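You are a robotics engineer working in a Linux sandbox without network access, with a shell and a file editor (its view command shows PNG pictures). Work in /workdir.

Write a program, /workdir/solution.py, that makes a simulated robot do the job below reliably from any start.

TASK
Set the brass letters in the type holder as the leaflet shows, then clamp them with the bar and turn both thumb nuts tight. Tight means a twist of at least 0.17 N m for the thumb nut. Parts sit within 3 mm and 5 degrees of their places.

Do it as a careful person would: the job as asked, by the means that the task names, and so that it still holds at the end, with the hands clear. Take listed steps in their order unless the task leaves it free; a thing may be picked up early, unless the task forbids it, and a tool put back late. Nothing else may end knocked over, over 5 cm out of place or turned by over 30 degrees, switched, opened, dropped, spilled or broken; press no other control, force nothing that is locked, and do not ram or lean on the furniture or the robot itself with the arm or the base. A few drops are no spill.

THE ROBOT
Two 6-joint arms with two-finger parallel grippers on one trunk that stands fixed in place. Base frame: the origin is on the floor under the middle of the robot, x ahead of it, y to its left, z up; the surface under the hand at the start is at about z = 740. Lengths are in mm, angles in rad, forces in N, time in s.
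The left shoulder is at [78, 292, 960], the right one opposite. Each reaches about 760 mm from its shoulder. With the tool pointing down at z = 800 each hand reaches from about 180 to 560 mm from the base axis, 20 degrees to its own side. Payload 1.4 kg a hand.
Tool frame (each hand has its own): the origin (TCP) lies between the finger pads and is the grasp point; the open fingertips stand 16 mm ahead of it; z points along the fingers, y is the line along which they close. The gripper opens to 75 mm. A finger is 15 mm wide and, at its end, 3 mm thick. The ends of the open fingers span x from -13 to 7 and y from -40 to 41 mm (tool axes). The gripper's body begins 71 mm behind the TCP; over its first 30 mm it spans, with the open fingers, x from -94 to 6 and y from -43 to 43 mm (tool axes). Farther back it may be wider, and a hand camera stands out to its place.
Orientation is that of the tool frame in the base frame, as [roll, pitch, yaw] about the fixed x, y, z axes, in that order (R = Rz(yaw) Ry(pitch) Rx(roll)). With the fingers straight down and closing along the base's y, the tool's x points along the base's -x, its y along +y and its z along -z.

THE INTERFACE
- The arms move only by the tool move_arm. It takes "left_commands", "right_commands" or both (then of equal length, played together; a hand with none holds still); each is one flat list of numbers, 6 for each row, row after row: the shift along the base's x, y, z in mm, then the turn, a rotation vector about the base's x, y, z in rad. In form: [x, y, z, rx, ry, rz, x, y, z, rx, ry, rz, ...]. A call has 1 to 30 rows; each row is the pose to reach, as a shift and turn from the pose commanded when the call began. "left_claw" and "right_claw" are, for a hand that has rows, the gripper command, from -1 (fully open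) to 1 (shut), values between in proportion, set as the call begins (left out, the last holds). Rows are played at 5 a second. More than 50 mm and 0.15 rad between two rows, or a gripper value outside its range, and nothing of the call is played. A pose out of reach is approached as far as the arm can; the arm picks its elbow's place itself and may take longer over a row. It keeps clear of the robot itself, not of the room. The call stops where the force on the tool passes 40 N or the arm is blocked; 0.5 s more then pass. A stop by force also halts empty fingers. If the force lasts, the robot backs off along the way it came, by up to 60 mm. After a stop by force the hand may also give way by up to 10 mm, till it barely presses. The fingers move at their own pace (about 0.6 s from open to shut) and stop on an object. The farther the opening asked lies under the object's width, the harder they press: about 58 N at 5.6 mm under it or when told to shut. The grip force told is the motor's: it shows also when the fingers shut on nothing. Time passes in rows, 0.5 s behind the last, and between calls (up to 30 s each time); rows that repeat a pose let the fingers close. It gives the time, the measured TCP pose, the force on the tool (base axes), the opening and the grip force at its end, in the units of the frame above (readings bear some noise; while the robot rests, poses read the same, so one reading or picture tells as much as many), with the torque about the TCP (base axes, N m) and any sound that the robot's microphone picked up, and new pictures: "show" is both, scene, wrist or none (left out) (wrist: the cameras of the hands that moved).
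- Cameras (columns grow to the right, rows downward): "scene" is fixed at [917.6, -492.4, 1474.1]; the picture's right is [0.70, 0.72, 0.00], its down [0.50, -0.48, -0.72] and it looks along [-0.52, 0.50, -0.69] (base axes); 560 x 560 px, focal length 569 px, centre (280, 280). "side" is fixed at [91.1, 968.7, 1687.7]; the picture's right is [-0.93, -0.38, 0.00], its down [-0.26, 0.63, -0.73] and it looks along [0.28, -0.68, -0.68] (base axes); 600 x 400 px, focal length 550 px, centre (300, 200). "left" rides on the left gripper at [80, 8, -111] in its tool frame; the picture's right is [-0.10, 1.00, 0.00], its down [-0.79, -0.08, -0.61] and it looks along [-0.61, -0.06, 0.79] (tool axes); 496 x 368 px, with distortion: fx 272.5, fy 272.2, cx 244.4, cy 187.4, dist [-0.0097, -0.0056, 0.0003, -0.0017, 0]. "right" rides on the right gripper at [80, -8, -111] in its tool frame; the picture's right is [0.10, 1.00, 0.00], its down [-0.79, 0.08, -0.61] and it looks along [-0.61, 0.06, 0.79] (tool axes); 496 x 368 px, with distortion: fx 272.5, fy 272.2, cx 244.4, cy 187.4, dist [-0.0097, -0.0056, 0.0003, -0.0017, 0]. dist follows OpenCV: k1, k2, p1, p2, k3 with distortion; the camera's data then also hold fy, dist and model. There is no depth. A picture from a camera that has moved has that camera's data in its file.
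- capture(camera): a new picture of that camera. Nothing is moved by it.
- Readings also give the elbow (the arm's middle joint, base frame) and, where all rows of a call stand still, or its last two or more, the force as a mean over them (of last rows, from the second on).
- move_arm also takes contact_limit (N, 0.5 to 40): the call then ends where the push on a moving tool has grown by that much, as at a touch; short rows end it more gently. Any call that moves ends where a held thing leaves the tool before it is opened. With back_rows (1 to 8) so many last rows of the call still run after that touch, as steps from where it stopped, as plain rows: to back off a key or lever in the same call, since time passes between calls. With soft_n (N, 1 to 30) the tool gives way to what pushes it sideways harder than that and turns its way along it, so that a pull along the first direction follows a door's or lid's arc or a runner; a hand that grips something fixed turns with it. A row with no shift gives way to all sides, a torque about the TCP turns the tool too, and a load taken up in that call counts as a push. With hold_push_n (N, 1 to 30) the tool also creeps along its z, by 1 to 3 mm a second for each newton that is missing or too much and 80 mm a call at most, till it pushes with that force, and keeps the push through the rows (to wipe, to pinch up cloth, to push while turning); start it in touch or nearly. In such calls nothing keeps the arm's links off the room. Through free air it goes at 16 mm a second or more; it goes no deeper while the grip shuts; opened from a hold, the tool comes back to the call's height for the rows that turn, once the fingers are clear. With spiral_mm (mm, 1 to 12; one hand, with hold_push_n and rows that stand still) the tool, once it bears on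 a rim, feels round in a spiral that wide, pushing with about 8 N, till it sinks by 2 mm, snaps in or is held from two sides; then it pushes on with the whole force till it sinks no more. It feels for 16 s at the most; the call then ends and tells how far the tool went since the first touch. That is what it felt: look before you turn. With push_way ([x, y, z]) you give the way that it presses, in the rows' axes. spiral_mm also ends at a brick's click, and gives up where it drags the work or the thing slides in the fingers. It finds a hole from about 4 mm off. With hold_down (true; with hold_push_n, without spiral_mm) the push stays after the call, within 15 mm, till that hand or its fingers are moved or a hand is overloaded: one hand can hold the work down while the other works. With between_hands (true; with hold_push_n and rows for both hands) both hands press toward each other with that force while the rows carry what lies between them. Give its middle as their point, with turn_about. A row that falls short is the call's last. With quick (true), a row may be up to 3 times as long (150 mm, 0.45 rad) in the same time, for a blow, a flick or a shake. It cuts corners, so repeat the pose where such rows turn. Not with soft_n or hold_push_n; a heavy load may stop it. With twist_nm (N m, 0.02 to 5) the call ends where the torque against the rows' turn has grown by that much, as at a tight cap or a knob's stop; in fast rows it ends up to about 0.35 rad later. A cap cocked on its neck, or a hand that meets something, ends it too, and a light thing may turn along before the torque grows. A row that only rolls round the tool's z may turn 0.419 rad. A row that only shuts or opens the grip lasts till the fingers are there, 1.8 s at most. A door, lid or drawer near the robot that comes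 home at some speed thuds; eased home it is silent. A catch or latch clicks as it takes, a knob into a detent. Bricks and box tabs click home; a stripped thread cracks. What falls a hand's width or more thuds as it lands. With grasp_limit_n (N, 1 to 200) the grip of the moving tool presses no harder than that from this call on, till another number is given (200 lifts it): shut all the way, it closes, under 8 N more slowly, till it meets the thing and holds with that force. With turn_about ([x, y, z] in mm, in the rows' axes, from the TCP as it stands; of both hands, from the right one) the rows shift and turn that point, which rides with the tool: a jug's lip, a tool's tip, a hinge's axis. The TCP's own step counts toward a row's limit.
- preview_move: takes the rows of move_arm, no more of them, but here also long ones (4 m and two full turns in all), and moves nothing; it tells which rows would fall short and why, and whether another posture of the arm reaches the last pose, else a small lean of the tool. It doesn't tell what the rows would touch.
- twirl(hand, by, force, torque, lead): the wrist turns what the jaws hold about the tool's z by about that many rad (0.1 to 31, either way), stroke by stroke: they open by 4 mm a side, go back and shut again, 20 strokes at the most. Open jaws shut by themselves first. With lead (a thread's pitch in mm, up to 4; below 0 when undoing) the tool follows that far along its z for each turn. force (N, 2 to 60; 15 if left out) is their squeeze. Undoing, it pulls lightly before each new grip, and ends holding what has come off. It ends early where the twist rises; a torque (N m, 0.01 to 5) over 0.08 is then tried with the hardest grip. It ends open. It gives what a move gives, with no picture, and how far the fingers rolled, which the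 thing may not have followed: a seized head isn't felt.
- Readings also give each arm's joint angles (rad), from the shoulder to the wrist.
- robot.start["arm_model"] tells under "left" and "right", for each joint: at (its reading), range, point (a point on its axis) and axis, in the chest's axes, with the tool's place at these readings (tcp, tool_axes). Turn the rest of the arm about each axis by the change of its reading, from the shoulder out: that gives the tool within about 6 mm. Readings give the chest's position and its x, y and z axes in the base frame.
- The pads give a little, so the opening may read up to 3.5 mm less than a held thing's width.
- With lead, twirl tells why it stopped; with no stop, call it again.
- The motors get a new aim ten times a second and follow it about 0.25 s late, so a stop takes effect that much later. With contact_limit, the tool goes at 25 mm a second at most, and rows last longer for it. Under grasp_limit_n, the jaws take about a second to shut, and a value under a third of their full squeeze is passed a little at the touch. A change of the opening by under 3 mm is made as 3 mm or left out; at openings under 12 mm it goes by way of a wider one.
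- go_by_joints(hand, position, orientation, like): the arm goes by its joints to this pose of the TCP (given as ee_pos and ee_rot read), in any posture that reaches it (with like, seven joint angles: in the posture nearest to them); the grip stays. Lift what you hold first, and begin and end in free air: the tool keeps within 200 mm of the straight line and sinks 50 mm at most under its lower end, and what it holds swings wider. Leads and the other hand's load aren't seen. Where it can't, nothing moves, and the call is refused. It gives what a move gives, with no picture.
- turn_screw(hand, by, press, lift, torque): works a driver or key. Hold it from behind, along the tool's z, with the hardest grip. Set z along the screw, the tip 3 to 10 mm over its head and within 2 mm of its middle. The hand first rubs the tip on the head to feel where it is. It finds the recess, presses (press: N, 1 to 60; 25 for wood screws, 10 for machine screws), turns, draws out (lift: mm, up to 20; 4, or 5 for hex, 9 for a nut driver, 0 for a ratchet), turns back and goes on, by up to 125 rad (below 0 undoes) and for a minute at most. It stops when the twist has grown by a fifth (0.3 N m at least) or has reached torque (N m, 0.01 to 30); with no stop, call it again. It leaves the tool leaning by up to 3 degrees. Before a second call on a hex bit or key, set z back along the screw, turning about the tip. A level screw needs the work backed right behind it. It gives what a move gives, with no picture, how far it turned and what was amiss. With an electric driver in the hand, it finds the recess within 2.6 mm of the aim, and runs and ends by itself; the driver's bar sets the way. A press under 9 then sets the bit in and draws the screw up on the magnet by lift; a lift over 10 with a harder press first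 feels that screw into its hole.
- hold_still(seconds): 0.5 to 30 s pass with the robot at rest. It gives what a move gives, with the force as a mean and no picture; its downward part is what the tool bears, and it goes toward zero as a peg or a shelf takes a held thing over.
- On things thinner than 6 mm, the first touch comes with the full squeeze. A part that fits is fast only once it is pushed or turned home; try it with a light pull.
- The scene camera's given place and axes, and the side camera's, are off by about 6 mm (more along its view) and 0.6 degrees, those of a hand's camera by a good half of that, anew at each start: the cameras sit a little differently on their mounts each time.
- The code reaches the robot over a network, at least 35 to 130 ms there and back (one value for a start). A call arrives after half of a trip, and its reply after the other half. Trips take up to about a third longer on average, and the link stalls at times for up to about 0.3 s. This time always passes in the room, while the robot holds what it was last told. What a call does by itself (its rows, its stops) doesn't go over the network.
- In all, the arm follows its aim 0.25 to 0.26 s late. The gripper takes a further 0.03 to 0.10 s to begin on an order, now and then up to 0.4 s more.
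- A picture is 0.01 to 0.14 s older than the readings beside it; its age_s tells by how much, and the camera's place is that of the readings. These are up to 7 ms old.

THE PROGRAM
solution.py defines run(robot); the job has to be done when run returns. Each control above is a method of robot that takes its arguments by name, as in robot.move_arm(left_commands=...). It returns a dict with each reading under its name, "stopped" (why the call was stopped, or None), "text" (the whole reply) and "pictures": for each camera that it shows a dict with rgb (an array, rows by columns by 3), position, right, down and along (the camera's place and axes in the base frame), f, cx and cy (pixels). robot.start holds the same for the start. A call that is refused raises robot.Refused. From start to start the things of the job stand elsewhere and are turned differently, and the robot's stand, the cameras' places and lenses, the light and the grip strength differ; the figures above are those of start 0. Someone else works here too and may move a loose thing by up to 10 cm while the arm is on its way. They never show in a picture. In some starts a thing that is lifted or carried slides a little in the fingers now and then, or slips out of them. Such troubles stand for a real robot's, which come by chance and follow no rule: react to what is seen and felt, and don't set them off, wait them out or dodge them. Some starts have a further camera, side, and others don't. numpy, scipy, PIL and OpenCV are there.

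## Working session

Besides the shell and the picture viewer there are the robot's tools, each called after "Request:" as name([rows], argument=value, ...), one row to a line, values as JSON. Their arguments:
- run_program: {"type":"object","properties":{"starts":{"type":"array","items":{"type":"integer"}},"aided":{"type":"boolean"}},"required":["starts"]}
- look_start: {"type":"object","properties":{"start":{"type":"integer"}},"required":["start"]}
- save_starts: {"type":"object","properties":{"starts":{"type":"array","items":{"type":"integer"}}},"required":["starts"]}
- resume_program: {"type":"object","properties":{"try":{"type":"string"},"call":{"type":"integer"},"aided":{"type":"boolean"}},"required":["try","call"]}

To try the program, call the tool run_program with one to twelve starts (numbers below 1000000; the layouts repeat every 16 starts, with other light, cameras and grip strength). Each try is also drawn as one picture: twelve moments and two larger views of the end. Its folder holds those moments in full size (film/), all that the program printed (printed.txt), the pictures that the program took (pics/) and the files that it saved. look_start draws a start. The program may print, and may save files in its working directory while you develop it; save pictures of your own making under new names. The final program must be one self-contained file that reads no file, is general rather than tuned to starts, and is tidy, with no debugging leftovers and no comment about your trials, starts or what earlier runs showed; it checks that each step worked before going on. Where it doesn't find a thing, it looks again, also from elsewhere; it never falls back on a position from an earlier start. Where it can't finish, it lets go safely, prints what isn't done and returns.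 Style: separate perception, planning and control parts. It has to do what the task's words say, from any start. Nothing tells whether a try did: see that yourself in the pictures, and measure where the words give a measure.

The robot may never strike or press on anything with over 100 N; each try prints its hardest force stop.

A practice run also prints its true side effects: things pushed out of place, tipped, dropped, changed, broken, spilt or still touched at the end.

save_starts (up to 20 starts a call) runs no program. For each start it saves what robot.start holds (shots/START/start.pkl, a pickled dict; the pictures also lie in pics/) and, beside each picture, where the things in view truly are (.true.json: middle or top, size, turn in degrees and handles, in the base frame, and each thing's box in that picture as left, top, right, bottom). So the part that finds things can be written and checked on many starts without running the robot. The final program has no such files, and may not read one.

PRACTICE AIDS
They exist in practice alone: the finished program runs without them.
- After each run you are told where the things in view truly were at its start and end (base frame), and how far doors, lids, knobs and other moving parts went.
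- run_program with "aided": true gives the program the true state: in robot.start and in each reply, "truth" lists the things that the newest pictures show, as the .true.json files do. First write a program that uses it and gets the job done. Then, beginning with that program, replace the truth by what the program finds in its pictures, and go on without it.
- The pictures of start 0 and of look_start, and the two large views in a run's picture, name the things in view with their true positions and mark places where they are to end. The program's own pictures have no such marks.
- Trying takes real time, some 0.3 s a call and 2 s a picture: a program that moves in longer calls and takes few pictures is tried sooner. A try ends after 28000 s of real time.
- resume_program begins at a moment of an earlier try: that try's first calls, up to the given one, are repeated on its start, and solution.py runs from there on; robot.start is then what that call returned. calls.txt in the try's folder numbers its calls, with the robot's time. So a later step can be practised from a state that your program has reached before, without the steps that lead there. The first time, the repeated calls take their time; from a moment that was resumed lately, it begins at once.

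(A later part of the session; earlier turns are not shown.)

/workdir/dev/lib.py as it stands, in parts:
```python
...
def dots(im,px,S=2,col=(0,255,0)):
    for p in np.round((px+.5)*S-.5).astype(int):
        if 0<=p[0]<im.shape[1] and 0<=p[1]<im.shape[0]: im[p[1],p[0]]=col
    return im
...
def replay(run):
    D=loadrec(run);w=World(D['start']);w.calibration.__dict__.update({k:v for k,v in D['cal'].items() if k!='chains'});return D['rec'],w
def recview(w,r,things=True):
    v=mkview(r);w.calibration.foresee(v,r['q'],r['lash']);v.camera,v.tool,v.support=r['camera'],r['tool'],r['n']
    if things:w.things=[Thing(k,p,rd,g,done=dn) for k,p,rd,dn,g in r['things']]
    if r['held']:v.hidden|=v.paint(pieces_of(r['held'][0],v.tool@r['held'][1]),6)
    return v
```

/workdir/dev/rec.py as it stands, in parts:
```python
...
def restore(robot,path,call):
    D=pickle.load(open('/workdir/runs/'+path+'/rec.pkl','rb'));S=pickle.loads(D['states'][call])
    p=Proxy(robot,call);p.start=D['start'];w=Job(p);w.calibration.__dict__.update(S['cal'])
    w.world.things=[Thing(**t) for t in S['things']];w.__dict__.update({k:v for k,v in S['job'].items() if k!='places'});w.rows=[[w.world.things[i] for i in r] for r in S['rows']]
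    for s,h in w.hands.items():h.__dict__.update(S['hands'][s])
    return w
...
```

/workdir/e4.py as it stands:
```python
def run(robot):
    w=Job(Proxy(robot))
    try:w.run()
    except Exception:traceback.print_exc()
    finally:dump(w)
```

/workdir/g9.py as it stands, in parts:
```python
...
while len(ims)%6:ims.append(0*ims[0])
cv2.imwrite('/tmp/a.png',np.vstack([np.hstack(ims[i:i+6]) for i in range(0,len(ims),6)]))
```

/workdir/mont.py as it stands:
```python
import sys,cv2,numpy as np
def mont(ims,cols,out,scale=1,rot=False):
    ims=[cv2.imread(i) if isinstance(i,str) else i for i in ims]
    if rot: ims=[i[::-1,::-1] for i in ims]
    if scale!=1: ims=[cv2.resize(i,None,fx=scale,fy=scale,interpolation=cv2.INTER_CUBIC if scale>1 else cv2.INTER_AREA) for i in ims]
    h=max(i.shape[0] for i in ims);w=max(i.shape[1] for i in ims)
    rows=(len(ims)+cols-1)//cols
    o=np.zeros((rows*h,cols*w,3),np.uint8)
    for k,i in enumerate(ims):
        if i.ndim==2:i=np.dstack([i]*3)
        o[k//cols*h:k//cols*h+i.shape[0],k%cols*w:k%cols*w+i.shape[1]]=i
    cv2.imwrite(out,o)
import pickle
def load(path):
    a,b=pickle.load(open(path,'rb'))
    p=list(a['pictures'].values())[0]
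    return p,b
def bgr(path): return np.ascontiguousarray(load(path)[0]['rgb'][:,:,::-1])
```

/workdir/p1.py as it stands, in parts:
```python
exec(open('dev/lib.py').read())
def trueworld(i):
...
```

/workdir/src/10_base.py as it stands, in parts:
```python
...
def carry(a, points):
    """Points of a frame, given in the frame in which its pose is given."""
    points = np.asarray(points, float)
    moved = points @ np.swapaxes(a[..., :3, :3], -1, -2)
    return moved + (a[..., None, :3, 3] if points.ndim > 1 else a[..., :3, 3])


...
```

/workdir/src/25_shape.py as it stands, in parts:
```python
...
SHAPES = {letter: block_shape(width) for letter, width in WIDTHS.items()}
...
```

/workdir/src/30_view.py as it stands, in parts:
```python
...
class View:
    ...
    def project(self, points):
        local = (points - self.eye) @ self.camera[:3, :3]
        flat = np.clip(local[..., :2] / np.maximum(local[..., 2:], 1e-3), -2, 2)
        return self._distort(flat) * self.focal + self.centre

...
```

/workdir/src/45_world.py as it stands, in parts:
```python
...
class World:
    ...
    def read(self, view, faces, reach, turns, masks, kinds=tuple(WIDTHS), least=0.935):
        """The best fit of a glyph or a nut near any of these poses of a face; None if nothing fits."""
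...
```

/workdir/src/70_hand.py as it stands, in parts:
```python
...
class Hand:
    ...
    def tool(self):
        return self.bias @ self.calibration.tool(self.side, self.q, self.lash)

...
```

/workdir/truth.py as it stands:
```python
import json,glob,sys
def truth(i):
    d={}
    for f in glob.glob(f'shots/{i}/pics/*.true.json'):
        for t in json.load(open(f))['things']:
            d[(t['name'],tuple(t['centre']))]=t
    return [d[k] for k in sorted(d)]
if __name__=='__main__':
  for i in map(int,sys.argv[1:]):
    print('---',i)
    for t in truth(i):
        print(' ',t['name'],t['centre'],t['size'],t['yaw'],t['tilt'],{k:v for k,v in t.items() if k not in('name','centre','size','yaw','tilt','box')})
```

Request:
run_program(starts=[3,2])

```text
start 3: the program ran to its end; ended at 1063 s after 657 calls; force stops 0; side effects: type i1 is still touched; picture: runs/018_start3/film.png
truly, at the start (base frame, mm): type holder middle [380.0, -5.0, 758.0], turned -90.0 degrees; letter o block middle [421.0, 327.0, 763.0], turned 94.0 degrees; letter r block middle [398.0, 227.0, 763.0], turned 38.0 degrees; letter r block middle [256.0, -435.0, 755.0], turned 105.0 degrees; letter a block middle [279.0, 332.0, 763.0], turned -130.0 degrees; letter v block middle [190.0, -242.0, 755.0], turned -13.0 degrees; letter e block middle [542.0, 258.0, 755.0], turned 81.0 degrees; letter l block middle [209.0, 233.0, 763.0], turned -2.0 degrees; letter a block middle [301.0, 267.0, 763.0], turned -64.0 degrees; letter t block middle [192.0, -292.0, 755.0], turned -87.0 degrees; letter e block middle [371.0, 362.0, 763.0], turned 26.0 degrees; letter l block middle [282.0, 217.0, 763.0], turned -89.0 degrees; letter i block middle [307.0,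 130.0, 750.0], turned 4.0 degrees; letter e block middle [448.0, 260.0, 763.0], turned 102.0 degrees; letter r block middle [382.0, -220.0, 763.0], turned -90.0 degrees; clamp bar middle [350.0, -370.0, 760.0], turned 0.0 degrees
truly, at the end (base frame, mm): type holder middle [380.0, -5.0, 758.0], turned -90.0 degrees; letter o block middle [401.0, -65.0, 763.0], turned -90.0 degrees; letter r block middle [398.0, 227.0, 763.0], turned 38.0 degrees; letter r block middle [401.0, -24.0, 763.0], turned -90.0 degrees; letter a block middle [359.0, -59.0, 763.0], turned -90.0 degrees; letter v block middle [401.0, 17.0, 763.0], turned -90.0 degrees; letter e block middle [359.0, -20.0, 763.0], turned -90.0 degrees; letter l block middle [360.0, 6.0, 756.0], turned 91.0 degrees; letter a block middle [401.0, -4.0, 763.0], turned -90.0 degrees; letter t block middle [359.0, -39.0, 763.0], turned -90.0 degrees; letter e block middle [401.0, 37.0, 763.0], turned -90.0 degrees; letter l block middle [401.0, 54.0, 763.0], turned -90.0 degrees; letter i block middle [360.0, 14.0, 788.0], turned 90.0 degrees; letter e block middle [448.0, 260.0, 763.0], turned 102.0 degrees; letter r block middle [401.0, -44.0, 763.0], turned -90.0 degrees; clamp bar middle [350.0, -370.0, 760.0], turned 0.0 degrees
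0.  -0.2 -0.  -1.9 -0. ] f0.92 o0.21
  put [255.   0. 740.] tilt 0  [t970 c607]
Trying again: the right arm finds no way there.
  recover F!(350,210,763) R!(401,217,763) E!(453,249,763) P!(220,276,763) bar(338,-380,759) nut!(458,-313,753) nut!(250,-299,753)  [t970 c607]
     look #153 r t971 n105 jump [ 0. -0.  0.] held [0.4 0.  0.5 0.  2.  0. ] f0.91 o0.19
  put [255.   0. 740.] tilt 0  [t971 c609]
     look #154 r t976 n121 jump [-0.5 -0.1  0.1] held [ 0.   0.3 -0.3 -0.1 -0.4  0.1] f0.93 o0.61
     look #155 r t984 n129 jump [ 0.1 -0.6 -0.4]
  pick I!(254,-6,755) right w18 cost 1.4 last  [t984 c618]
     look #156 r t987 n138 jump [-0.5 -0.7 -0.3]
  seat I  [t996 c627]
     look #157 r t1000 n131 jump [-0.2 -0.  -0. ] held [ 3.8 -0.1 -0.5 -0.1  6.6  0.1] f0.91 o0.22
       go      [ 3.2  4.4 17.7] [ -0.2 -10.3  -0.1] F[ 0.2  0.2 -0.8]
     look #158 r t1008 n0 jump [ 0.2  0.  -0. ] held [-3.7  0.1  3.3  0.1 -3.   0.2] f0.90 o0.52
       go      [ 4.   9.3 14.9] [  0.8 -10.2   0.2] F[-0.3  0.9  3.3]
       go      [ 3.9  9.7 12.9] [ 0.8 -3.2 -0. ] F[0.7 1.5 5. ]
       press   [ 3.4 10.5 12.9] [ 1.2 -3.1  0.1] F[0.1 0.5 5.1]
       press   [ 2.6 10.9 12.6] [ 1.1 -2.9  0.1] F[0.4 0.2 4.8]
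       go      [ 3.4  9.9 21. ] [ 1.  -3.2 -0.1] F[-0.6 -0.5 -2. ]
       go      [ 0.9  5.1 15.1] [-0.  -9.7 -0. ] F[ 1.1  0.8 -1.3]
     look #159 r t1026 n77 jump [-0.2  0.2  0.3] held [-1.  -0.1 -0.2  0.  -3.2  0. ] f0.95 o0.21
       go      [ 1.1  6.6 14.7] [  0.4 -10.3  -0.3] F[-1.6 -0.6  3.1]
       go      [ 0.3  7.1 12.9] [ 0.2 -2.7 -0. ] F[-0.4 -0.2  5.3]
       press   [ 0.6  7.1 12.9] [ 0.5 -2.7 -0.2] F[1.  0.3 5.7]
       press   [-0.7  8.3 12.6] [ 0.5 -2.8  0.2] F[ 0.4 -0.1  4.9]
       go      [ 1.4  9.3 21.7] [ 0.4 -3.   0.1] F[ 2.2  1.3 -0.7]
       go      [ 1.   3.9 15.1] [-0.  -9.5  0. ] F[-0.9 -0.8 -0.6]
     look #160 r t1046 n96 jump [-0.3  0.1 -0.1] held [ 0.8 -0.   0.3  0.   2.8  0. ] f0.94 o0.33
       go      [ 2.7  4.7 14.5] [ -0.  -10.2   0. ] F[-0.5  0.3  3.2]
       go      [ 2.   6.5 12.7] [ 0.2 -2.9  0.2] F[ 0.1 -0.1  5.1]
       press   [ 1.3  7.2 12.7] [ 0.4 -2.5 -0.1] F[ 0.4 -0.3  5.6]
       press   [ 0.4  7.9 12.7] [ 0.4 -2.6  0. ] F[ 0.4 -0.4  4.6]
       go      [ 1.9  5.7 20.4] [-0.  -2.6 -0.2] F[ 0.8  1.1 -0.3]
Trying again: the I does not go into its slot.
END t1063 call 657 mishaps 58 rows ['ORRAVEL', 'ATEL'] F!(350,210,763) R!(401,217,763) E!(453,249,763) P!(220,276,763) bar(338,-380,759) nut!(458,-313,753) nut!(250,-299,753)

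start 2: the program ran to its end; ended at 3980 s after 2219 calls; force stops 1, the hardest at 40 N; side effects: type e1 is still touched; type r2 is still touched; picture: runs/018_start2/film.png
truly, at the start (base frame, mm): type holder middle [530.0, -5.0, 758.0], turned -90.0 degrees; letter o block middle [382.0, 335.0, 763.0], turned -170.0 degrees; letter r block middle [403.0, 220.0, 763.0], turned -90.0 degrees; letter r block middle [397.0, -459.0, 755.0], turned -74.0 degrees; letter a block middle [586.0, 424.0, 750.0], turned -57.0 degrees; letter v block middle [532.0, -453.0, 755.0], turned 13.0 degrees; letter e block middle [643.0, 297.0, 763.0], turned -98.0 degrees; letter l block middle [573.0, 274.0, 763.0], turned 79.0 degrees; letter a block middle [365.0, 287.0, 763.0], turned -179.0 degrees; letter t block middle [467.0, -220.0, 763.0], turned -90.0 degrees; letter e block middle [399.0, 180.0, 763.0], turned 166.0 degrees; letter l block middle [471.0, 250.0, 763.0], turned 120.0 degrees; letter i block middle [473.0, 140.0, 746.0], turned -28.0 degrees; letter e block middle [607.0, 219.0, 763.0], turned 28.0 degrees; letter r block middle [532.0, -220.0, 763.0], turned -90.0 degrees; clamp bar middle [500.0, -370.0, 760.0], turned 0.0 degrees
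truly, at the end (base frame, mm): type holder middle [530.0, -5.0, 758.0], turned -90.0 degrees; letter o block middle [550.0, -65.0, 763.0], turned -90.0 degrees; letter r block middle [393.0, -286.0, 763.0], turned -90.0 degrees; letter r block middle [394.0, -19.0, 801.0], turned -10.0 degrees; letter a block middle [393.0, -265.0, 763.0], turned -90.0 degrees; letter v block middle [356.0, -4.0, 755.0], turned 30.0 degrees; letter e block middle [413.0, -22.0, 802.0], turned -10.0 degrees; letter l block middle [509.0, -3.0, 763.0], turned -90.0 degrees; letter a block middle [509.0, -59.0, 763.0], turned -90.0 degrees; letter t block middle [398.0, -118.0, 755.0], turned 170.0 degrees; letter e block middle [416.0, -122.0, 755.0], turned 170.0 degrees; letter l block middle [358.0, 98.0, 755.0], turned 50.0 degrees; letter i block middle [509.0, 12.0, 763.0], turned 90.0 degrees; letter e block middle [370.0, 112.0, 755.0], turned 52.0 degrees; letter r block middle [551.0, -44.0, 763.0], turned -90.0 degrees; clamp bar middle [500.0, -370.0, 760.0], turned 0.0 degrees
50,-268,753) nut!(649,-249,751 t34) L!(511,0,763) I!(509,15,763) L!(360,101,755) E!(370,114,755) V!(355,0,755) lump?(395,-300,761) A!(392,-258,763) lump?(441,-126,753) E!(418,-119,755) T!(397,-115,755) lump?(443,-177,753) R(551,-41,763) I?(495,326,754 t90) lump?(508,178,761) I?(464,222,754 t90) I?(416,225,754 t90) I?(365,-75,746 t90)  [t3966 c2204]
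     look #488 l t3968 n91 jump [-0.1 -0.2  0. ] held [ 0.2  0.  -0.2  0.   0.1 -0. ] f0.94 o0.27
  put [415. -20. 740.] tilt 0  [t3968 c2206]
     look #489 l t3970 n139 jump [ 0.3  0.4 -0.2] held [ 0.1 -0.1  0.2  0.1  0.9 -0. ] f0.96 o0.27
Trying again: the place to put it down is not free.
  recover F!(535,222,763) P!(403,287,763) bar(514,-369,759) nut!(550,-268,753) nut!(649,-249,751 t34) L!(511,0,763) I!(509,15,763) L!(360,101,755) E!(370,114,755) V!(355,1,755) lump?(395,-300,761) A!(392,-258,763) lump?(441,-126,753) E!(418,-119,755) T!(397,-115,755) lump?(443,-177,753) R(551,-41,763) I?(495,326,754 t90) lump?(508,178,761) I?(464,222,754 t90) I?(416,225,754 t90) L?(426,-31,750 t96)  [t3970 c2209]
     look #490 l t3972 n136 jump [0. 0. 0.] held [ 0.2  0.  -0.2 -0.   0.4  0. ] f0.96 o0.27
  put [355. -60. 740.] tilt 0  [t3972 c2211]
     look #491 l t3975 n103 jump [-0.8 -0.5 -0.4] held [-1.5 -0.   1.7 -0.  -0.8  0. ] f0.95 o0.27
Trying again: the place to put it down is not free.
  recover F!(535,222,763) P!(403,287,763) bar(514,-369,759) nut!(550,-268,753) nut!(649,-249,751 t34) L!(511,0,763) I!(509,15,763) L!(360,101,755) E!(370,114,755) V!(355,0,755) lump?(395,-300,761) A!(392,-258,763) lump?(441,-126,753) E!(418,-119,755) T!(397,-115,755) lump?(443,-177,753) R(551,-41,763) I?(495,326,754 t90) lump?(508,178,761) I?(464,222,754 t90) I?(416,225,754 t90) I?(368,-73,746 t90)  [t3975 c2214]
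     look #492 l t3978 n104 jump [ 0.  0. -0.] held [ 0.1 -0.1  0.   0.1  0.  -0.1] f0.95 o0.23
  put [415. -20. 740.] tilt 0  [t3978 c2216]
     look #493 l t3980 n147 jump [ 0.1  0.  -0.3] held [ 0.5  0.  -0.6  0.   0.3 -0. ] f0.97 o0.27
Trying again: the place to put it down is not free.
END t3980 call 2219 mishaps 80 rows ['OR', 'A'] F!(535,222,763) P!(403,287,763) bar(514,-369,759) nut!(550,-268,753) nut!(649,-249,751 t34) L!(511,0,763) I!(509,15,763) L!(360,101,755) E!(370,114,755) V!(355,0,755) lump?(395,-300,761) A!(392,-258,763) lump?(441,-126,753) E!(418,-119,755) T!(397,-115,755) lump?(443,-177,753) R(551,-41,763) I?(495,326,754 t90) lump?(508,178,761) I?(464,222,754 t90) I?(416,225,754 t90) V?(433,-26,750 t96)
```

```bash
cd /workdir
grep -v "^       " runs/018_start3/printed.txt | cut -c1-150 | awk '!/look #/ || /UNSEEN/' | head -120
```

```text
  inspect lump?(309,124,753)  [t106 c73]
  inspect I?(308,121,750 t96)  [t118 c76]
  inspect I?(308,123,750 t96)  [t124 c79]
  inspect lump?(251,-439,753)  [t162 c106]
survey done t170 [ 377.8  -14.5   -0.   317.3  275.4   -0.   339.4 -303.9   -0. ]
L!(285,210,763) I?(308,123,750 t96) F!(350,210,763) A!(306,259,763) R!(401,216,763) A!(285,325,763) E!(453,248,763) O!(427,316,763) E(378,353,763) E(5
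  pick O!(427,316,763) left w18 cost 1.2 last  [t170 c109]
  seat O  [t189 c120]
     stands O True 0.96 [1.  0.2] -0.7
  pick R!(375,-229,763) right w18 cost 1.2 last  [t222 c136]
  seat R  [t242 c147]
     stands R True 0.99 [0.9 0.7] -0.1
  pick R!(241,-442,755) right w18 cost 1.2 last  [t264 c160]
  seat R  [t280 c169]
     stands R True 0.99 [0.8 0.7] -0.3
  pick A!(306,259,763) left w18 cost 1.2 last  [t306 c183]
  seat A  [t329 c194]
     look #48 l t334 n177 jump [-0.6 -0.3 -0.3] held UNSEEN
     stands A True 0.96 [0.8 0.1] 0.5
  pick V!(181,-247,755) right w18 cost 2.4   [t353 c208]
  put [ 355. -260.  748.] tilt 0  [t375 c219]
  pick V!(355,-256,763) right w18 cost 1.2 last  [t387 c228]
  seat V  [t403 c237]
     stands V True 0.99 [ 0.8 -0.1] -1.1
  pick E(378,354,763) left w18 cost 1.3 last  [t426 c250]
  seat E  [t447 c262]
     look #59 l t452 n190 jump [-0.4 -0.  -0.2] held UNSEEN
     stands E True 0.88 [0.9 0.2] -0.5
  pick L!(285,210,763) left w18 cost 1.3 last  [t471 c276]
  seat L  [t484 c284]
     stands L True 0.96 [1.  0.6] -0.7
  pick A!(285,325,763) left w21 cost 2.2   [t508 c299]
  put [255.  -0. 740.] tilt 0  [t524 c308]
  pick A!(255,0,755) right w18 cost 1.1 last  [t538 c317]
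  seat A  [t561 c329]
     stands A True 0.98 [-0.6  0.6] 0.2
  pick T!(181,-296,755) right w19 cost 2.4   [t585 c343]
  put [ 355. -260.  748.] tilt 0  [t600 c351]
  pick T!(356,-260,763) right w18 cost 1.2 last  [t612 c360]
  seat T  [t623 c368]
     stands T True 0.98 [-0.8 -0.3] 0.1
  pick E(546,245,755) left w18 cost 1.3 last  [t652 c383]
  seat E  [t675 c395]
     stands E True 0.94 [-0.8  0.1] -0.6
  pick L!(212,227,763) left w18 cost 1.8 last  [t701 c409]
  seat L  [t713 c417]
     stands L True 0.98 [-0.5 -0.7] -0.3
  inspect lump?(574,184,753)  [t735 c430]
  pick I?(308,123,750 t96) right w13 cost 2.6   [t745 c434]
  put [ 353.1 -256.7  750.8] tilt 15  [t774 c446]
     look #90 r t782 n121 jump [-0.6  0.3  0.8] held UNSEEN
  pick I!(358,-260,763) right w18 cost 1.4 last  [t790 c456]
  seat I  [t802 c464]
Trying again: the I does not go into its slot.
  recover F!(350,210,763) R!(401,217,763) E!(453,249,763) P!(220,276,763) bar(338,-380,759) nut!(458,-313,753) nut!(250,-299,753)  [t873 c495]
  put [255.   0. 740.] tilt 0  [t875 c497]
Trying again: the right arm finds no way there.
  recover F!(350,210,763) R!(401,217,763) E!(453,249,763) P!(220,276,763) bar(338,-380,759) nut!(458,-313,753) nut!(250,-299,753)  [t875 c497]
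  put [255.   0. 740.] tilt 0  [t876 c499]
Trying again: the right arm finds no way there.
  recover F!(350,210,763) R!(401,217,763) E!(453,249,763) P!(220,276,763) bar(338,-380,759) nut!(458,-313,753) nut!(250,-299,753)  [t876 c499]
  put [255.   0. 740.] tilt 0  [t878 c501]
Trying again: the right arm finds no way there.
  recover F!(350,210,763) R!(401,217,763) E!(453,249,763) P!(220,276,763) bar(338,-380,759) nut!(458,-313,753) nut!(250,-299,753)  [t878 c501]
  put [255.   0. 740.] tilt 0  [t880 c503]
Trying again: the right arm finds no way there.
  recover F!(350,210,763) R!(401,217,763) E!(453,249,763) P!(220,276,763) bar(338,-380,759) nut!(458,-313,753) nut!(250,-299,753)  [t880 c503]
  put [255.   0. 740.] tilt 0  [t882 c505]
Trying again: the right arm finds no way there.
  recover F!(350,210,763) R!(401,217,763) E!(453,249,763) P!(220,276,763) bar(338,-380,759) nut!(458,-313,753) nut!(250,-299,753)  [t882 c505]
  put [255.   0. 740.] tilt 0  [t883 c507]
Trying again: the right arm finds no way there.
  recover F!(350,210,763) R!(401,217,763) E!(453,249,763) P!(220,276,763) bar(338,-380,759) nut!(458,-313,753) nut!(250,-299,753)  [t883 c507]
  put [255.   0. 740.] tilt 0  [t885 c509]
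Trying again: the right arm finds no way there.
  recover F!(350,210,763) R!(401,217,763) E!(453,249,763) P!(220,276,763) bar(338,-380,759) nut!(458,-313,753) nut!(250,-299,753)  [t885 c509]
  put [255.   0. 740.] tilt 0  [t887 c511]
Trying again: the right arm finds no way there.
  recover F!(350,210,763) R!(401,217,763) E!(453,249,763) P!(220,276,763) bar(338,-380,759) nut!(458,-313,753) nut!(250,-299,753)  [t887 c511]
  put [255.   0. 740.] tilt 0  [t888 c513]
Trying again: the right arm finds no way there.
  recover F!(350,210,763) R!(401,217,763) E!(453,249,763) P!(220,276,763) bar(338,-380,759) nut!(458,-313,753) nut!(250,-299,753)  [t888 c513]
  put [255.   0. 740.] tilt 0  [t890 c515]
Trying again: the right arm finds no way there.
  recover F!(350,210,763) R!(401,217,763) E!(453,249,763) P!(220,276,763) bar(338,-380,759) nut!(458,-313,753) nut!(250,-299,753)  [t890 c515]
  put [255.   0. 740.] tilt 0  [t892 c517]
Trying again: the right arm finds no way there.
  recover F!(350,210,763) R!(401,217,763) E!(453,249,763) P!(220,276,763) bar(338,-380,759) nut!(458,-313,753) nut!(250,-299,753)  [t892 c517]
  put [255.   0. 740.] tilt 0  [t893 c519]
Trying again: the right arm finds no way there.
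  recover F!(350,210,763) R!(401,217,763) E!(453,249,763) P!(220,276,763) bar(338,-380,759) nut!(458,-313,753) nut!(250,-299,753)  [t893 c519]
  put [255.   0. 740.] tilt 0  [t895 c521]
Trying again: the right arm finds no way there.
  recover F!(350,210,763) R!(401,217,763) E!(453,249,763) P!(220,276,763) bar(338,-380,759) nut!(458,-313,753) nut!(250,-299,753)  [t895 c521]
  put [255.   0. 740.] tilt 0  [t897 c523]
Trying again: the right arm finds no way there.
  recover F!(350,210,763) R!(401,217,763) E!(453,249,763) P!(220,276,763) bar(338,-380,759) nut!(458,-313,753) nut!(250,-299,753)  [t897 c523]
  put [255.   0. 740.] tilt 0  [t898 c525]
Trying again: the right arm finds no way there.
  recover F!(350,210,763) R!(401,217,763) E!(453,249,763) P!(220,276,763) bar(338,-380,759) nut!(458,-313,753) nut!(250,-299,753)  [t898 c525]
  put [255.   0. 740.] tilt 0  [t900 c527]
Trying again: the right arm finds no way there.
  recover F!(350,210,763) R!(401,217,763) E!(453,249,763) P!(220,276,763) bar(338,-380,759) nut!(458,-313,753) nut!(250,-299,753)  [t900 c527]
  put [255.   0. 740.] tilt 0  [t902 c529]
Trying again: the right arm finds no way there.
  recover F!(350,210,763) R!(401,217,763) E!(453,249,763) P!(220,276,763) bar(338,-380,759) nut!(458,-313,753) nut!(250,-299,753)  [t902 c529]
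  put [255.   0. 740.] tilt 0  [t904 c531]
Trying again: the right arm finds no way there.
  recover F!(350,210,763) R!(401,217,763) E!(453,249,763) P!(220,276,763) bar(338,-380,759) nut!(458,-313,753) nut!(250,-299,753)  [t904 c531]
  put [255.   0. 740.] tilt 0  [t905 c533]
Trying again: the right arm finds no way there.
  recover F!(350,210,763) R!(401,217,763) E!(453,249,763) P!(220,276,763) bar(338,-380,759) nut!(458,-313,753) nut!(250,-299,753)  [t905 c533]
  put [255.   0. 740.] tilt 0  [t907 c535]
Trying again: the right arm finds no way there.
  recover F!(350,210,763) R!(401,217,763) E!(453,249,763) P!(220,276,763) bar(338,-380,759) nut!(458,-313,753) nut!(250,-299,753)  [t907 c535]
  put [255.   0. 740.] tilt 0  [t909 c537]
Trying again: the right arm finds no way there.
  recover F!(350,210,763) R!(401,217,763) E!(453,249,763) P!(220,276,763) bar(338,-380,759) nut!(458,-313,753) nut!(250,-299,753)  [t909 c537]
  put [255.   0. 740.] tilt 0  [t910 c539]
Trying again: the right arm finds no way there.
```

```bash
cd /workdir && sed -n '/seat L  \[t713/,/seat I  \[t802/p' runs/018_start3/printed.txt | cut -c1-130 | head -32; sed -n '/seat I  \[t802/,+5p' runs/018_start3/printed.txt | cut -c1-130; echo; cat > lg.sh <<'EOF'
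#!/bin/bash
# compact log: lg.sh run_dir
grep -v "^       " runs/$1/printed.txt | awk '!/look #/' | sed -E 's/^  (recover|search) .*\[/  \1 [/; s/ cost [0-9.]+//; s/  \[t([0-9]+) c([0-9]+)\]/ @\1/; s/^ +//' | cut -c1-110 | awk '/^stands/&&/True/{next}{printf "%s%s", $0, (/^pick/||/^Trying/||/^recover/||/^inspect/)?"; ":"\n"}'
EOF
chmod +x lg.sh; ./lg.sh 018_start2 | head -34
```

```text
  seat L  [t713 c417]
     look #85 l t718 n94 jump [ 0.2 -0.5 -0.6] held [ 0.6  0.1 -0.1 -0.3  1.1  0.5] f0.94 o0.77
       go      [ 2.2  6.2 15.6] [ 0.2 -9.9  0.2] F[-0.7  1.3 -0.1]
     look #86 l t720 n88 jump [-0.9  0.5  0.1] held [ 0.1  0.  -0.  -0.1  0.2  0.4] f0.94 o0.86
       go      [2.1 5.7 6.1] [ 0.4 -9.9 -0.1] F[-0.7  0.2  0.1]
       go      [-1.7  3.1 -0.1] [ 0.1 -2.  -0.1] F[ 0.4 -0.1 -0.9]
       go      [-1.7 -3.3  1.1] [ 0.1 -0.  -0.4] F[ 0.6  0.4 -1.5]
       press   [-3.1 -3.4 -1.4] [-0.3  0.3 -0.1] F[1.1 2.  0.3]
     look #87 l t735 n163 jump [ 1.8 -0.2 -0.3]
     stands L True 0.98 [-0.5 -0.7] -0.3
  inspect lump?(574,184,753)  [t735 c430]
     look #88 l t745 n28 jump [-0.8 -0.4 -0.2]
  pick I?(308,123,750 t96) right w13 cost 2.6   [t745 c434]
     look #89 r t764 n0 jump [ 0. -0. -0.]
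  put [ 353.1 -256.7  750.8] tilt 15  [t774 c446]
     look #90 r t782 n121 jump [-0.6  0.3  0.8] held UNSEEN
     look #91 r t790 n122 jump [ 0.2 -0.7  0.4]
  pick I!(358,-260,763) right w18 cost 1.4 last  [t790 c456]
     look #92 r t795 n160 jump [-0.3  0.5 -0. ]
  seat I  [t802 c464]
  seat I  [t802 c464]
     look #93 r t808 n132 jump [-0.4  0.2  0.4] held [ 0.4 -0.1  2.5  0.1  4.9  0. ] f0.96 o0.43
       go      [ 3.6 13.7 23.1] [  1.5 -10.2   0.3] F[ 0.9  0.5 -0.6]
     look #94 r t816 n0 jump [ 0.4 -0.2 -0.4] held [-0.6 -0.   1.2  0.1  0.7  0.1] f0.93 o0.23
       go      [ 4.1  3.9 12.7] [ -0.4 -10.4  -0.2] F[0.1 0.4 4. ]
       go      [ 1.9  6.2 11. ] [ 0.4 -3.1  0.1] F[-1.3 -1.7  3.9]

inspect lump?(471,145,753) @101; inspect lump?(582,425,753) @122; inspect I?(473,143,746 t90) @136; inspect T?(587,426,750 t96) @141; inspect I?(474,144,746 t90) @151; inspect V?(587,426,751 t90) @157; inspect lump?(642,-247,761) @198; inspect nut?(648,-250,751 t38) @210; inspect nut?(649,-249,751 t38) @214; survey done t219 [ 531.3   -2.5   -0.   501.1  287.6   -0.   499.8 -293.2   -0. ]
I?(474,143,746 t90) L!(472,252,763) F!(534,222,763) E(608,221,763) L(574,275,763) E(645,299,763) A(587,427,751
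pick I?(474,143,746 t90) left w31  @219; put [367.8  87.4 746.5] tilt 90 @246
pick O!(383,337,763) left w21  @258; Trying again: the O is not as it was.; recover [t265 c154]; inspect I?(355,80,746 t90) @268; inspect T?(383,341,763 t180) @276; pick O!(383,337,763) left w21  @284; Trying again: the O is not as it was.; recover [t292 c165]; inspect I?(384,335,754 t90) @294; pick O!(383,337,763) left w21  @298; Trying again: the O is not as it was.; recover [t304 c173]; inspect T?(383,341,763 t180) @306; pick O!(383,338,763) left w21  @309; Trying again: the O is not as it was.; recover [t315 c181]; inspect nut?(364,288,753) @317; inspect T?(383,340,763 t180) @331; pick O!(383,338,763) left w21  @346; Trying again: the O is not as it was.; recover [t353 c198]; inspect L?(383,338,756 t90) @355; pick O!(383,337,763) left w21  @359; Trying again: the O is not as it was.; recover [t364 c206]; inspect L?(383,338,756 t90) @366; pick O!(383,337,763) left w21  @370; Trying again: the O is not as it was.; recover [t375 c214]; inspect L?(383,338,756 t90) @377; pick O!(383,338,763) left w21  @381; Trying again: the O is not as it was.; recover [t387 c222]; inspect T?(383,339,758 t96) @389; pick O!(383,338,763) left w21  @393; put [355. -40. 740.] tilt 0 @406
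pick O!(353,-42,755) right w18 last @419; seat O @443
pick R!(533,-218,763) right w18 last @466; seat R @485
pick R!(403,222,763) left w18 last @509; seat R @531
stands R None 0.95 [1.1 3.9] -0.6
pick A(587,427,751 t90) left w18 last @559; Trying again: the A is not as it was.; recover [t578 c325]; pick A!(366,289,763) left w21  @580; put [415. 120. 740.] tilt 0 @599
pick A!(413,121,755) left w18 last @614; seat A @630
stands A None 0.93 [1.  1.2] 0.5
pick V(532,-452,755) right w18  @658; put [355. -40. 740.] tilt 0 @680
pick V!(351,-40,755) left w18 last @697; seat V @719
stands V None 0.96 [1.  0.7] -0.4
pick E(608,221,763) left w18 last @753; seat E @774
stands E None 0.97 [1.  1.2] -0.3
pick L!(472,252,763) left w18 last @801; seat L @812
inspect lump?(588,-177,753) @845; inspect T?(588,427,750 t90) @857; pick A(588,427,751 t90) left w18  @868; put [353.7 -96.4 742.7] tilt 15 @896
pick A(355,-95,755) right w18 last @915; seat A @935
inspect lump?(532,9,769) @959; proofread F!(534,222,763) L!(574,276,763) E(645,299,763) E!(400,182,763) P!(403,288,763) bar(514,-369,759) T!(
stands E None 0.96 [ 0.4 -2.1] 0.0
stands E None 0.95 [ 0.5 -2.1] -0.0
stands L None nan [0. 0.] 0.0
pick A!(552,-2,763) right w18 last @970; put [ 355. -100.  740.] tilt 0 @981
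pick T!(468,-217,763) right w18 last @1002; seat T @1015
pick E!(400,182,763) left w18  @1036; put [395. 220. 748.] tilt 0 @1058
pick E!(396,219,763) left w18 last @1072; seat E @1086
pick L!(574,276,763) left w18 last @1108; seat L @1129
stands L None 0.97 [-0.5  0.3] -0.2
proofread F!(534,222,763) E(645,300,763) P!(403,287,763) bar(514,-369,759) nut!(550,-268,753) nut!(649,-249,75
stands R False 0.29 [-2.3  7.1] 1.4
stands R False 0.23 [-2.1  7. ] 1.2
stands R False 0.37 [-2.9  1. ] -0.6
stands A None 0.46 [-5.9  1.7] 1.4
```

```bash
cd /workdir && cat > vw.py <<'EOF'
exec(open('dev/lib.py').read())
# vw.py run n[,n..] [cols] [scale] : pictures with known things drawn
run=sys.argv[1];ns=list(map(int,sys.argv[2].split(',')));cols=int(sys.argv[3]) if len(sys.argv)>3 else 3;S=float(sys.argv[4]) if len(sys.argv)>4 else 1
R,w=replay('runs/'+run);ims=[]
for n in ns:
    r=R[n];v=recview(w,r);raw=cv2.imdecode(r['png'],1)[:,:,::-1];im=np.ascontiguousarray(cv2.resize(raw,None,fx=2,fy=2,interpolation=cv2.INTER_CUBIC))
    for t in w.things:
        if t.kind!='bar':dots(im,v.project(carry(t.pose,SHAPES[t.kind].points[::2])),2,(0,255,0) if t.read else (0,0,255))
    if r['held']:dots(im,v.project(carry(v.tool@r['held'][1],SHAPES[r['held'][0]].points[::2])),2,(255,255,0))
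    im=im[130:690,200:800] if S>=1 else im
    im=cv2.resize(np.ascontiguousarray(im),None,fx=S*.78,fy=S*.78,interpolation=cv2.INTER_AREA);cv2.putText(im,'#%d %s n%d'%(n,r['side'][0],r['n']),(2,14),0,.5,(0,255,0));ims.append(im)
while len(ims)%cols:ims.append(0*ims[0])
cv2.imwrite('/tmp/a.png',np.vstack([np.hstack(ims[i:i+cols]) for i in range(0,len(ims),cols)]))
EOF
OMP_NUM_THREADS=1 python vw.py 018_start3 87,92,93,94,95,97; grep -n "look #" runs/018_start2/printed.txt | sed -n '3,8p' | cut -c1-100
```

```text
16:     look #42 l t258 n164 jump [-0.6  0.7 -0.5]
18:     look #43 l t265 n67 jump [-0.3  0.4 -0.5]
21:     look #44 l t268 n63 jump [ 0.   0.3 -0.1]
23:     look #45 l t276 n186 jump [ 0.4 -0.9  0.4]
25:     look #46 l t284 n54 jump [1.1 0.  0.5]
27:     look #47 l t292 n56 jump [ 0.3 -0.8 -0.2]
```

View /tmp/a.png

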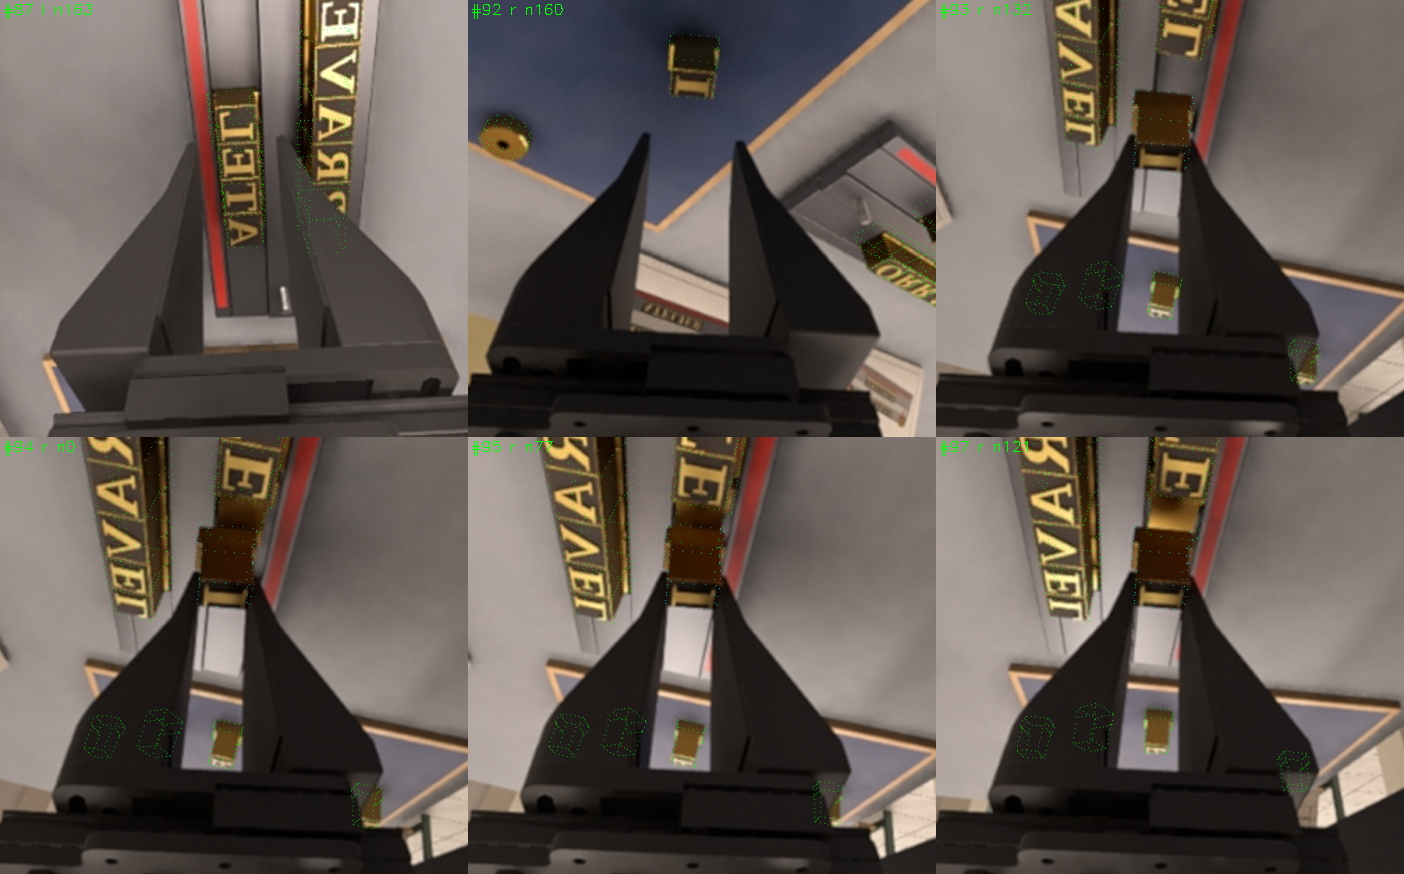

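```bash
cd /workdir && sed -n '/seat A  \[t935/,/pick A!(552/p' runs/018_start2/printed.txt | cut -c1-120 | grep -v "^       go"; sed -n '/seat L  \[t1129/,+34p' runs/018_start2/printed.txt | cut -c1-120| grep -v "^       go"; OMP_NUM_THREADS=1 python vw.py 018_start2 43,47,52
```

```text
  seat A  [t935 c516]
     look #118 r t939 n122 jump [-0.  -0.8 -0.8] held [-0.5 -0.   0.4  0.2 -0.1  0.1] f0.94 o0.70
     look #119 r t944 n60 jump [0.1 0.8 0.5] held [ 0.1 -0.1 -0.1  0.1  0.1  0.1] f0.94 o0.78
       press   [-2.  -2.9 -3.4] [-0.5  0.5 -0.1] F[ 1.   2.8 -1.1]
     look #120 r t959 n117 jump [ 0.3 -1.2 -0.7]
     stands A True 0.96 [-1.   0.1] 0.1
  inspect lump?(532,9,769)  [t959 c530]
     look #121 r t963 n157 jump [-0.  -1.3 -0.3]
  proofread F!(534,222,763) L!(574,276,763) E(645,299,763) E!(400,182,763) P!(403,288,763) bar(514,-369,759) T!(468,-217
     look #122 r t967 n170 jump [-0.1 -0.6 -1.3]
     stands O True 0.93 [0.1 0.1] -0.5
     stands R True 0.97 [-0.1  0.1] -0.2
     stands R True 0.98 [ 0.6 -0.1] -0.1
     stands A True 0.97 [ 0.6 -0.8] 0.7
     stands V True 0.98 [ 0.5 -1.4] -0.5
     stands E None 0.96 [ 0.4 -2.1] 0.0
     look #123 r t967 n170 jump [ 0. -0.  0.]
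     stands E None 0.95 [ 0.5 -2.1] -0.0
     look #124 r t970 n160 jump [-0.1  0.3 -0.4]
     stands E True 0.97 [ 0.5 -0.3] 0.2
     stands L None nan [0. 0.] 0.0
     look #125 r t970 n152 jump [ 0. -0. -0.]
     stands L True 0.99 [ 0.6 -0.7] 0.0
     stands A True 0.96 [-0.9 -0.5] 0.3
  pick A!(552,-2,763) right w18 cost 1.6 last  [t970 c541]
  seat L  [t1129 c631]
     look #141 l t1137 n104 jump [1.  0.9 0.2] held [ 1.1  0.   0.2 -0.3  3.6  0.4] f0.97 o0.31
     look #142 l t1139 n74 jump [-1.  -1.2  0.2] held [ 0.6  0.2 -0.4 -0.1  0.8  0.2] f0.94 o0.45
       press   [-2.9 -3.7 -1.3] [-0.4  0.6 -0.7] F[ 1.4  1.9 -0.4]
     look #143 l t1154 n128 jump [0.7 0.5 0.1]
     stands L None 0.97 [-0.5  0.3] -0.2
     look #144 l t1158 n204 jump [-0.4 -0.5  0.5]
     stands L True 0.99 [-0.4 -0.4] -0.2
  proofread F!(534,222,763) E(645,300,763) P!(403,287,763) bar(514,-369,759) nut!(550,-268,753) nut!(649,-249,751 t34) R
     look #145 l t1161 n183 jump [-0.5 -0.9  0.6]
     stands O True 0.98 [ 0.9 -0.2] -0.3
     stands R True 0.99 [ 0.5 -0.1] 0.6
     stands R False 0.29 [-2.3  7.1] 1.4
     look #146 l t1161 n186 jump [-0.   0.   0.1]
     stands R False 0.23 [-2.1  7. ] 1.2
     look #147 l t1165 n184 jump [-0.2 -0.4  0.2]
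     stands R False 0.37 [-2.9  1. ] -0.6
     stands A None 0.46 [-5.9  1.7] 1.4
     look #148 l t1165 n184 jump [-0.3  0.3 -2.9]
     stands A True 0.98 [-0.3 -0.6] 0.7
     stands T True 0.99 [-0.5 -0.8] -0.3
     stands E True 0.98 [-0.  -0.7] 0.3
     stands L True 0.98 [-0.2 -0.5] -0.6
  pick E!(552,40,763) left w18 cost 1.5 last  [t1165 c656]
     look #149 l t1179 n154 jump [ 0.2  0.5 -1.8]
  put [395. 220. 748.] tilt 0  [t1188 c666]
     look #150 l t1198 n124 jump [ 0.3 -1.1  0.4] held [-0.8 -0.1  2.  -0.3 -1.2  0.2] f0.98 o0.43
     look #151 l t1207 n123 jump [-0.  -0.3  0. ]
  pick V!(552,20,763) left w22 cost 1.3 last  [t1207 c676]
     look #152 l t1217 n85 jump [0.1 0.4 0.8]
  put [395. 140. 740.] tilt 0  [t1226 c685]
```

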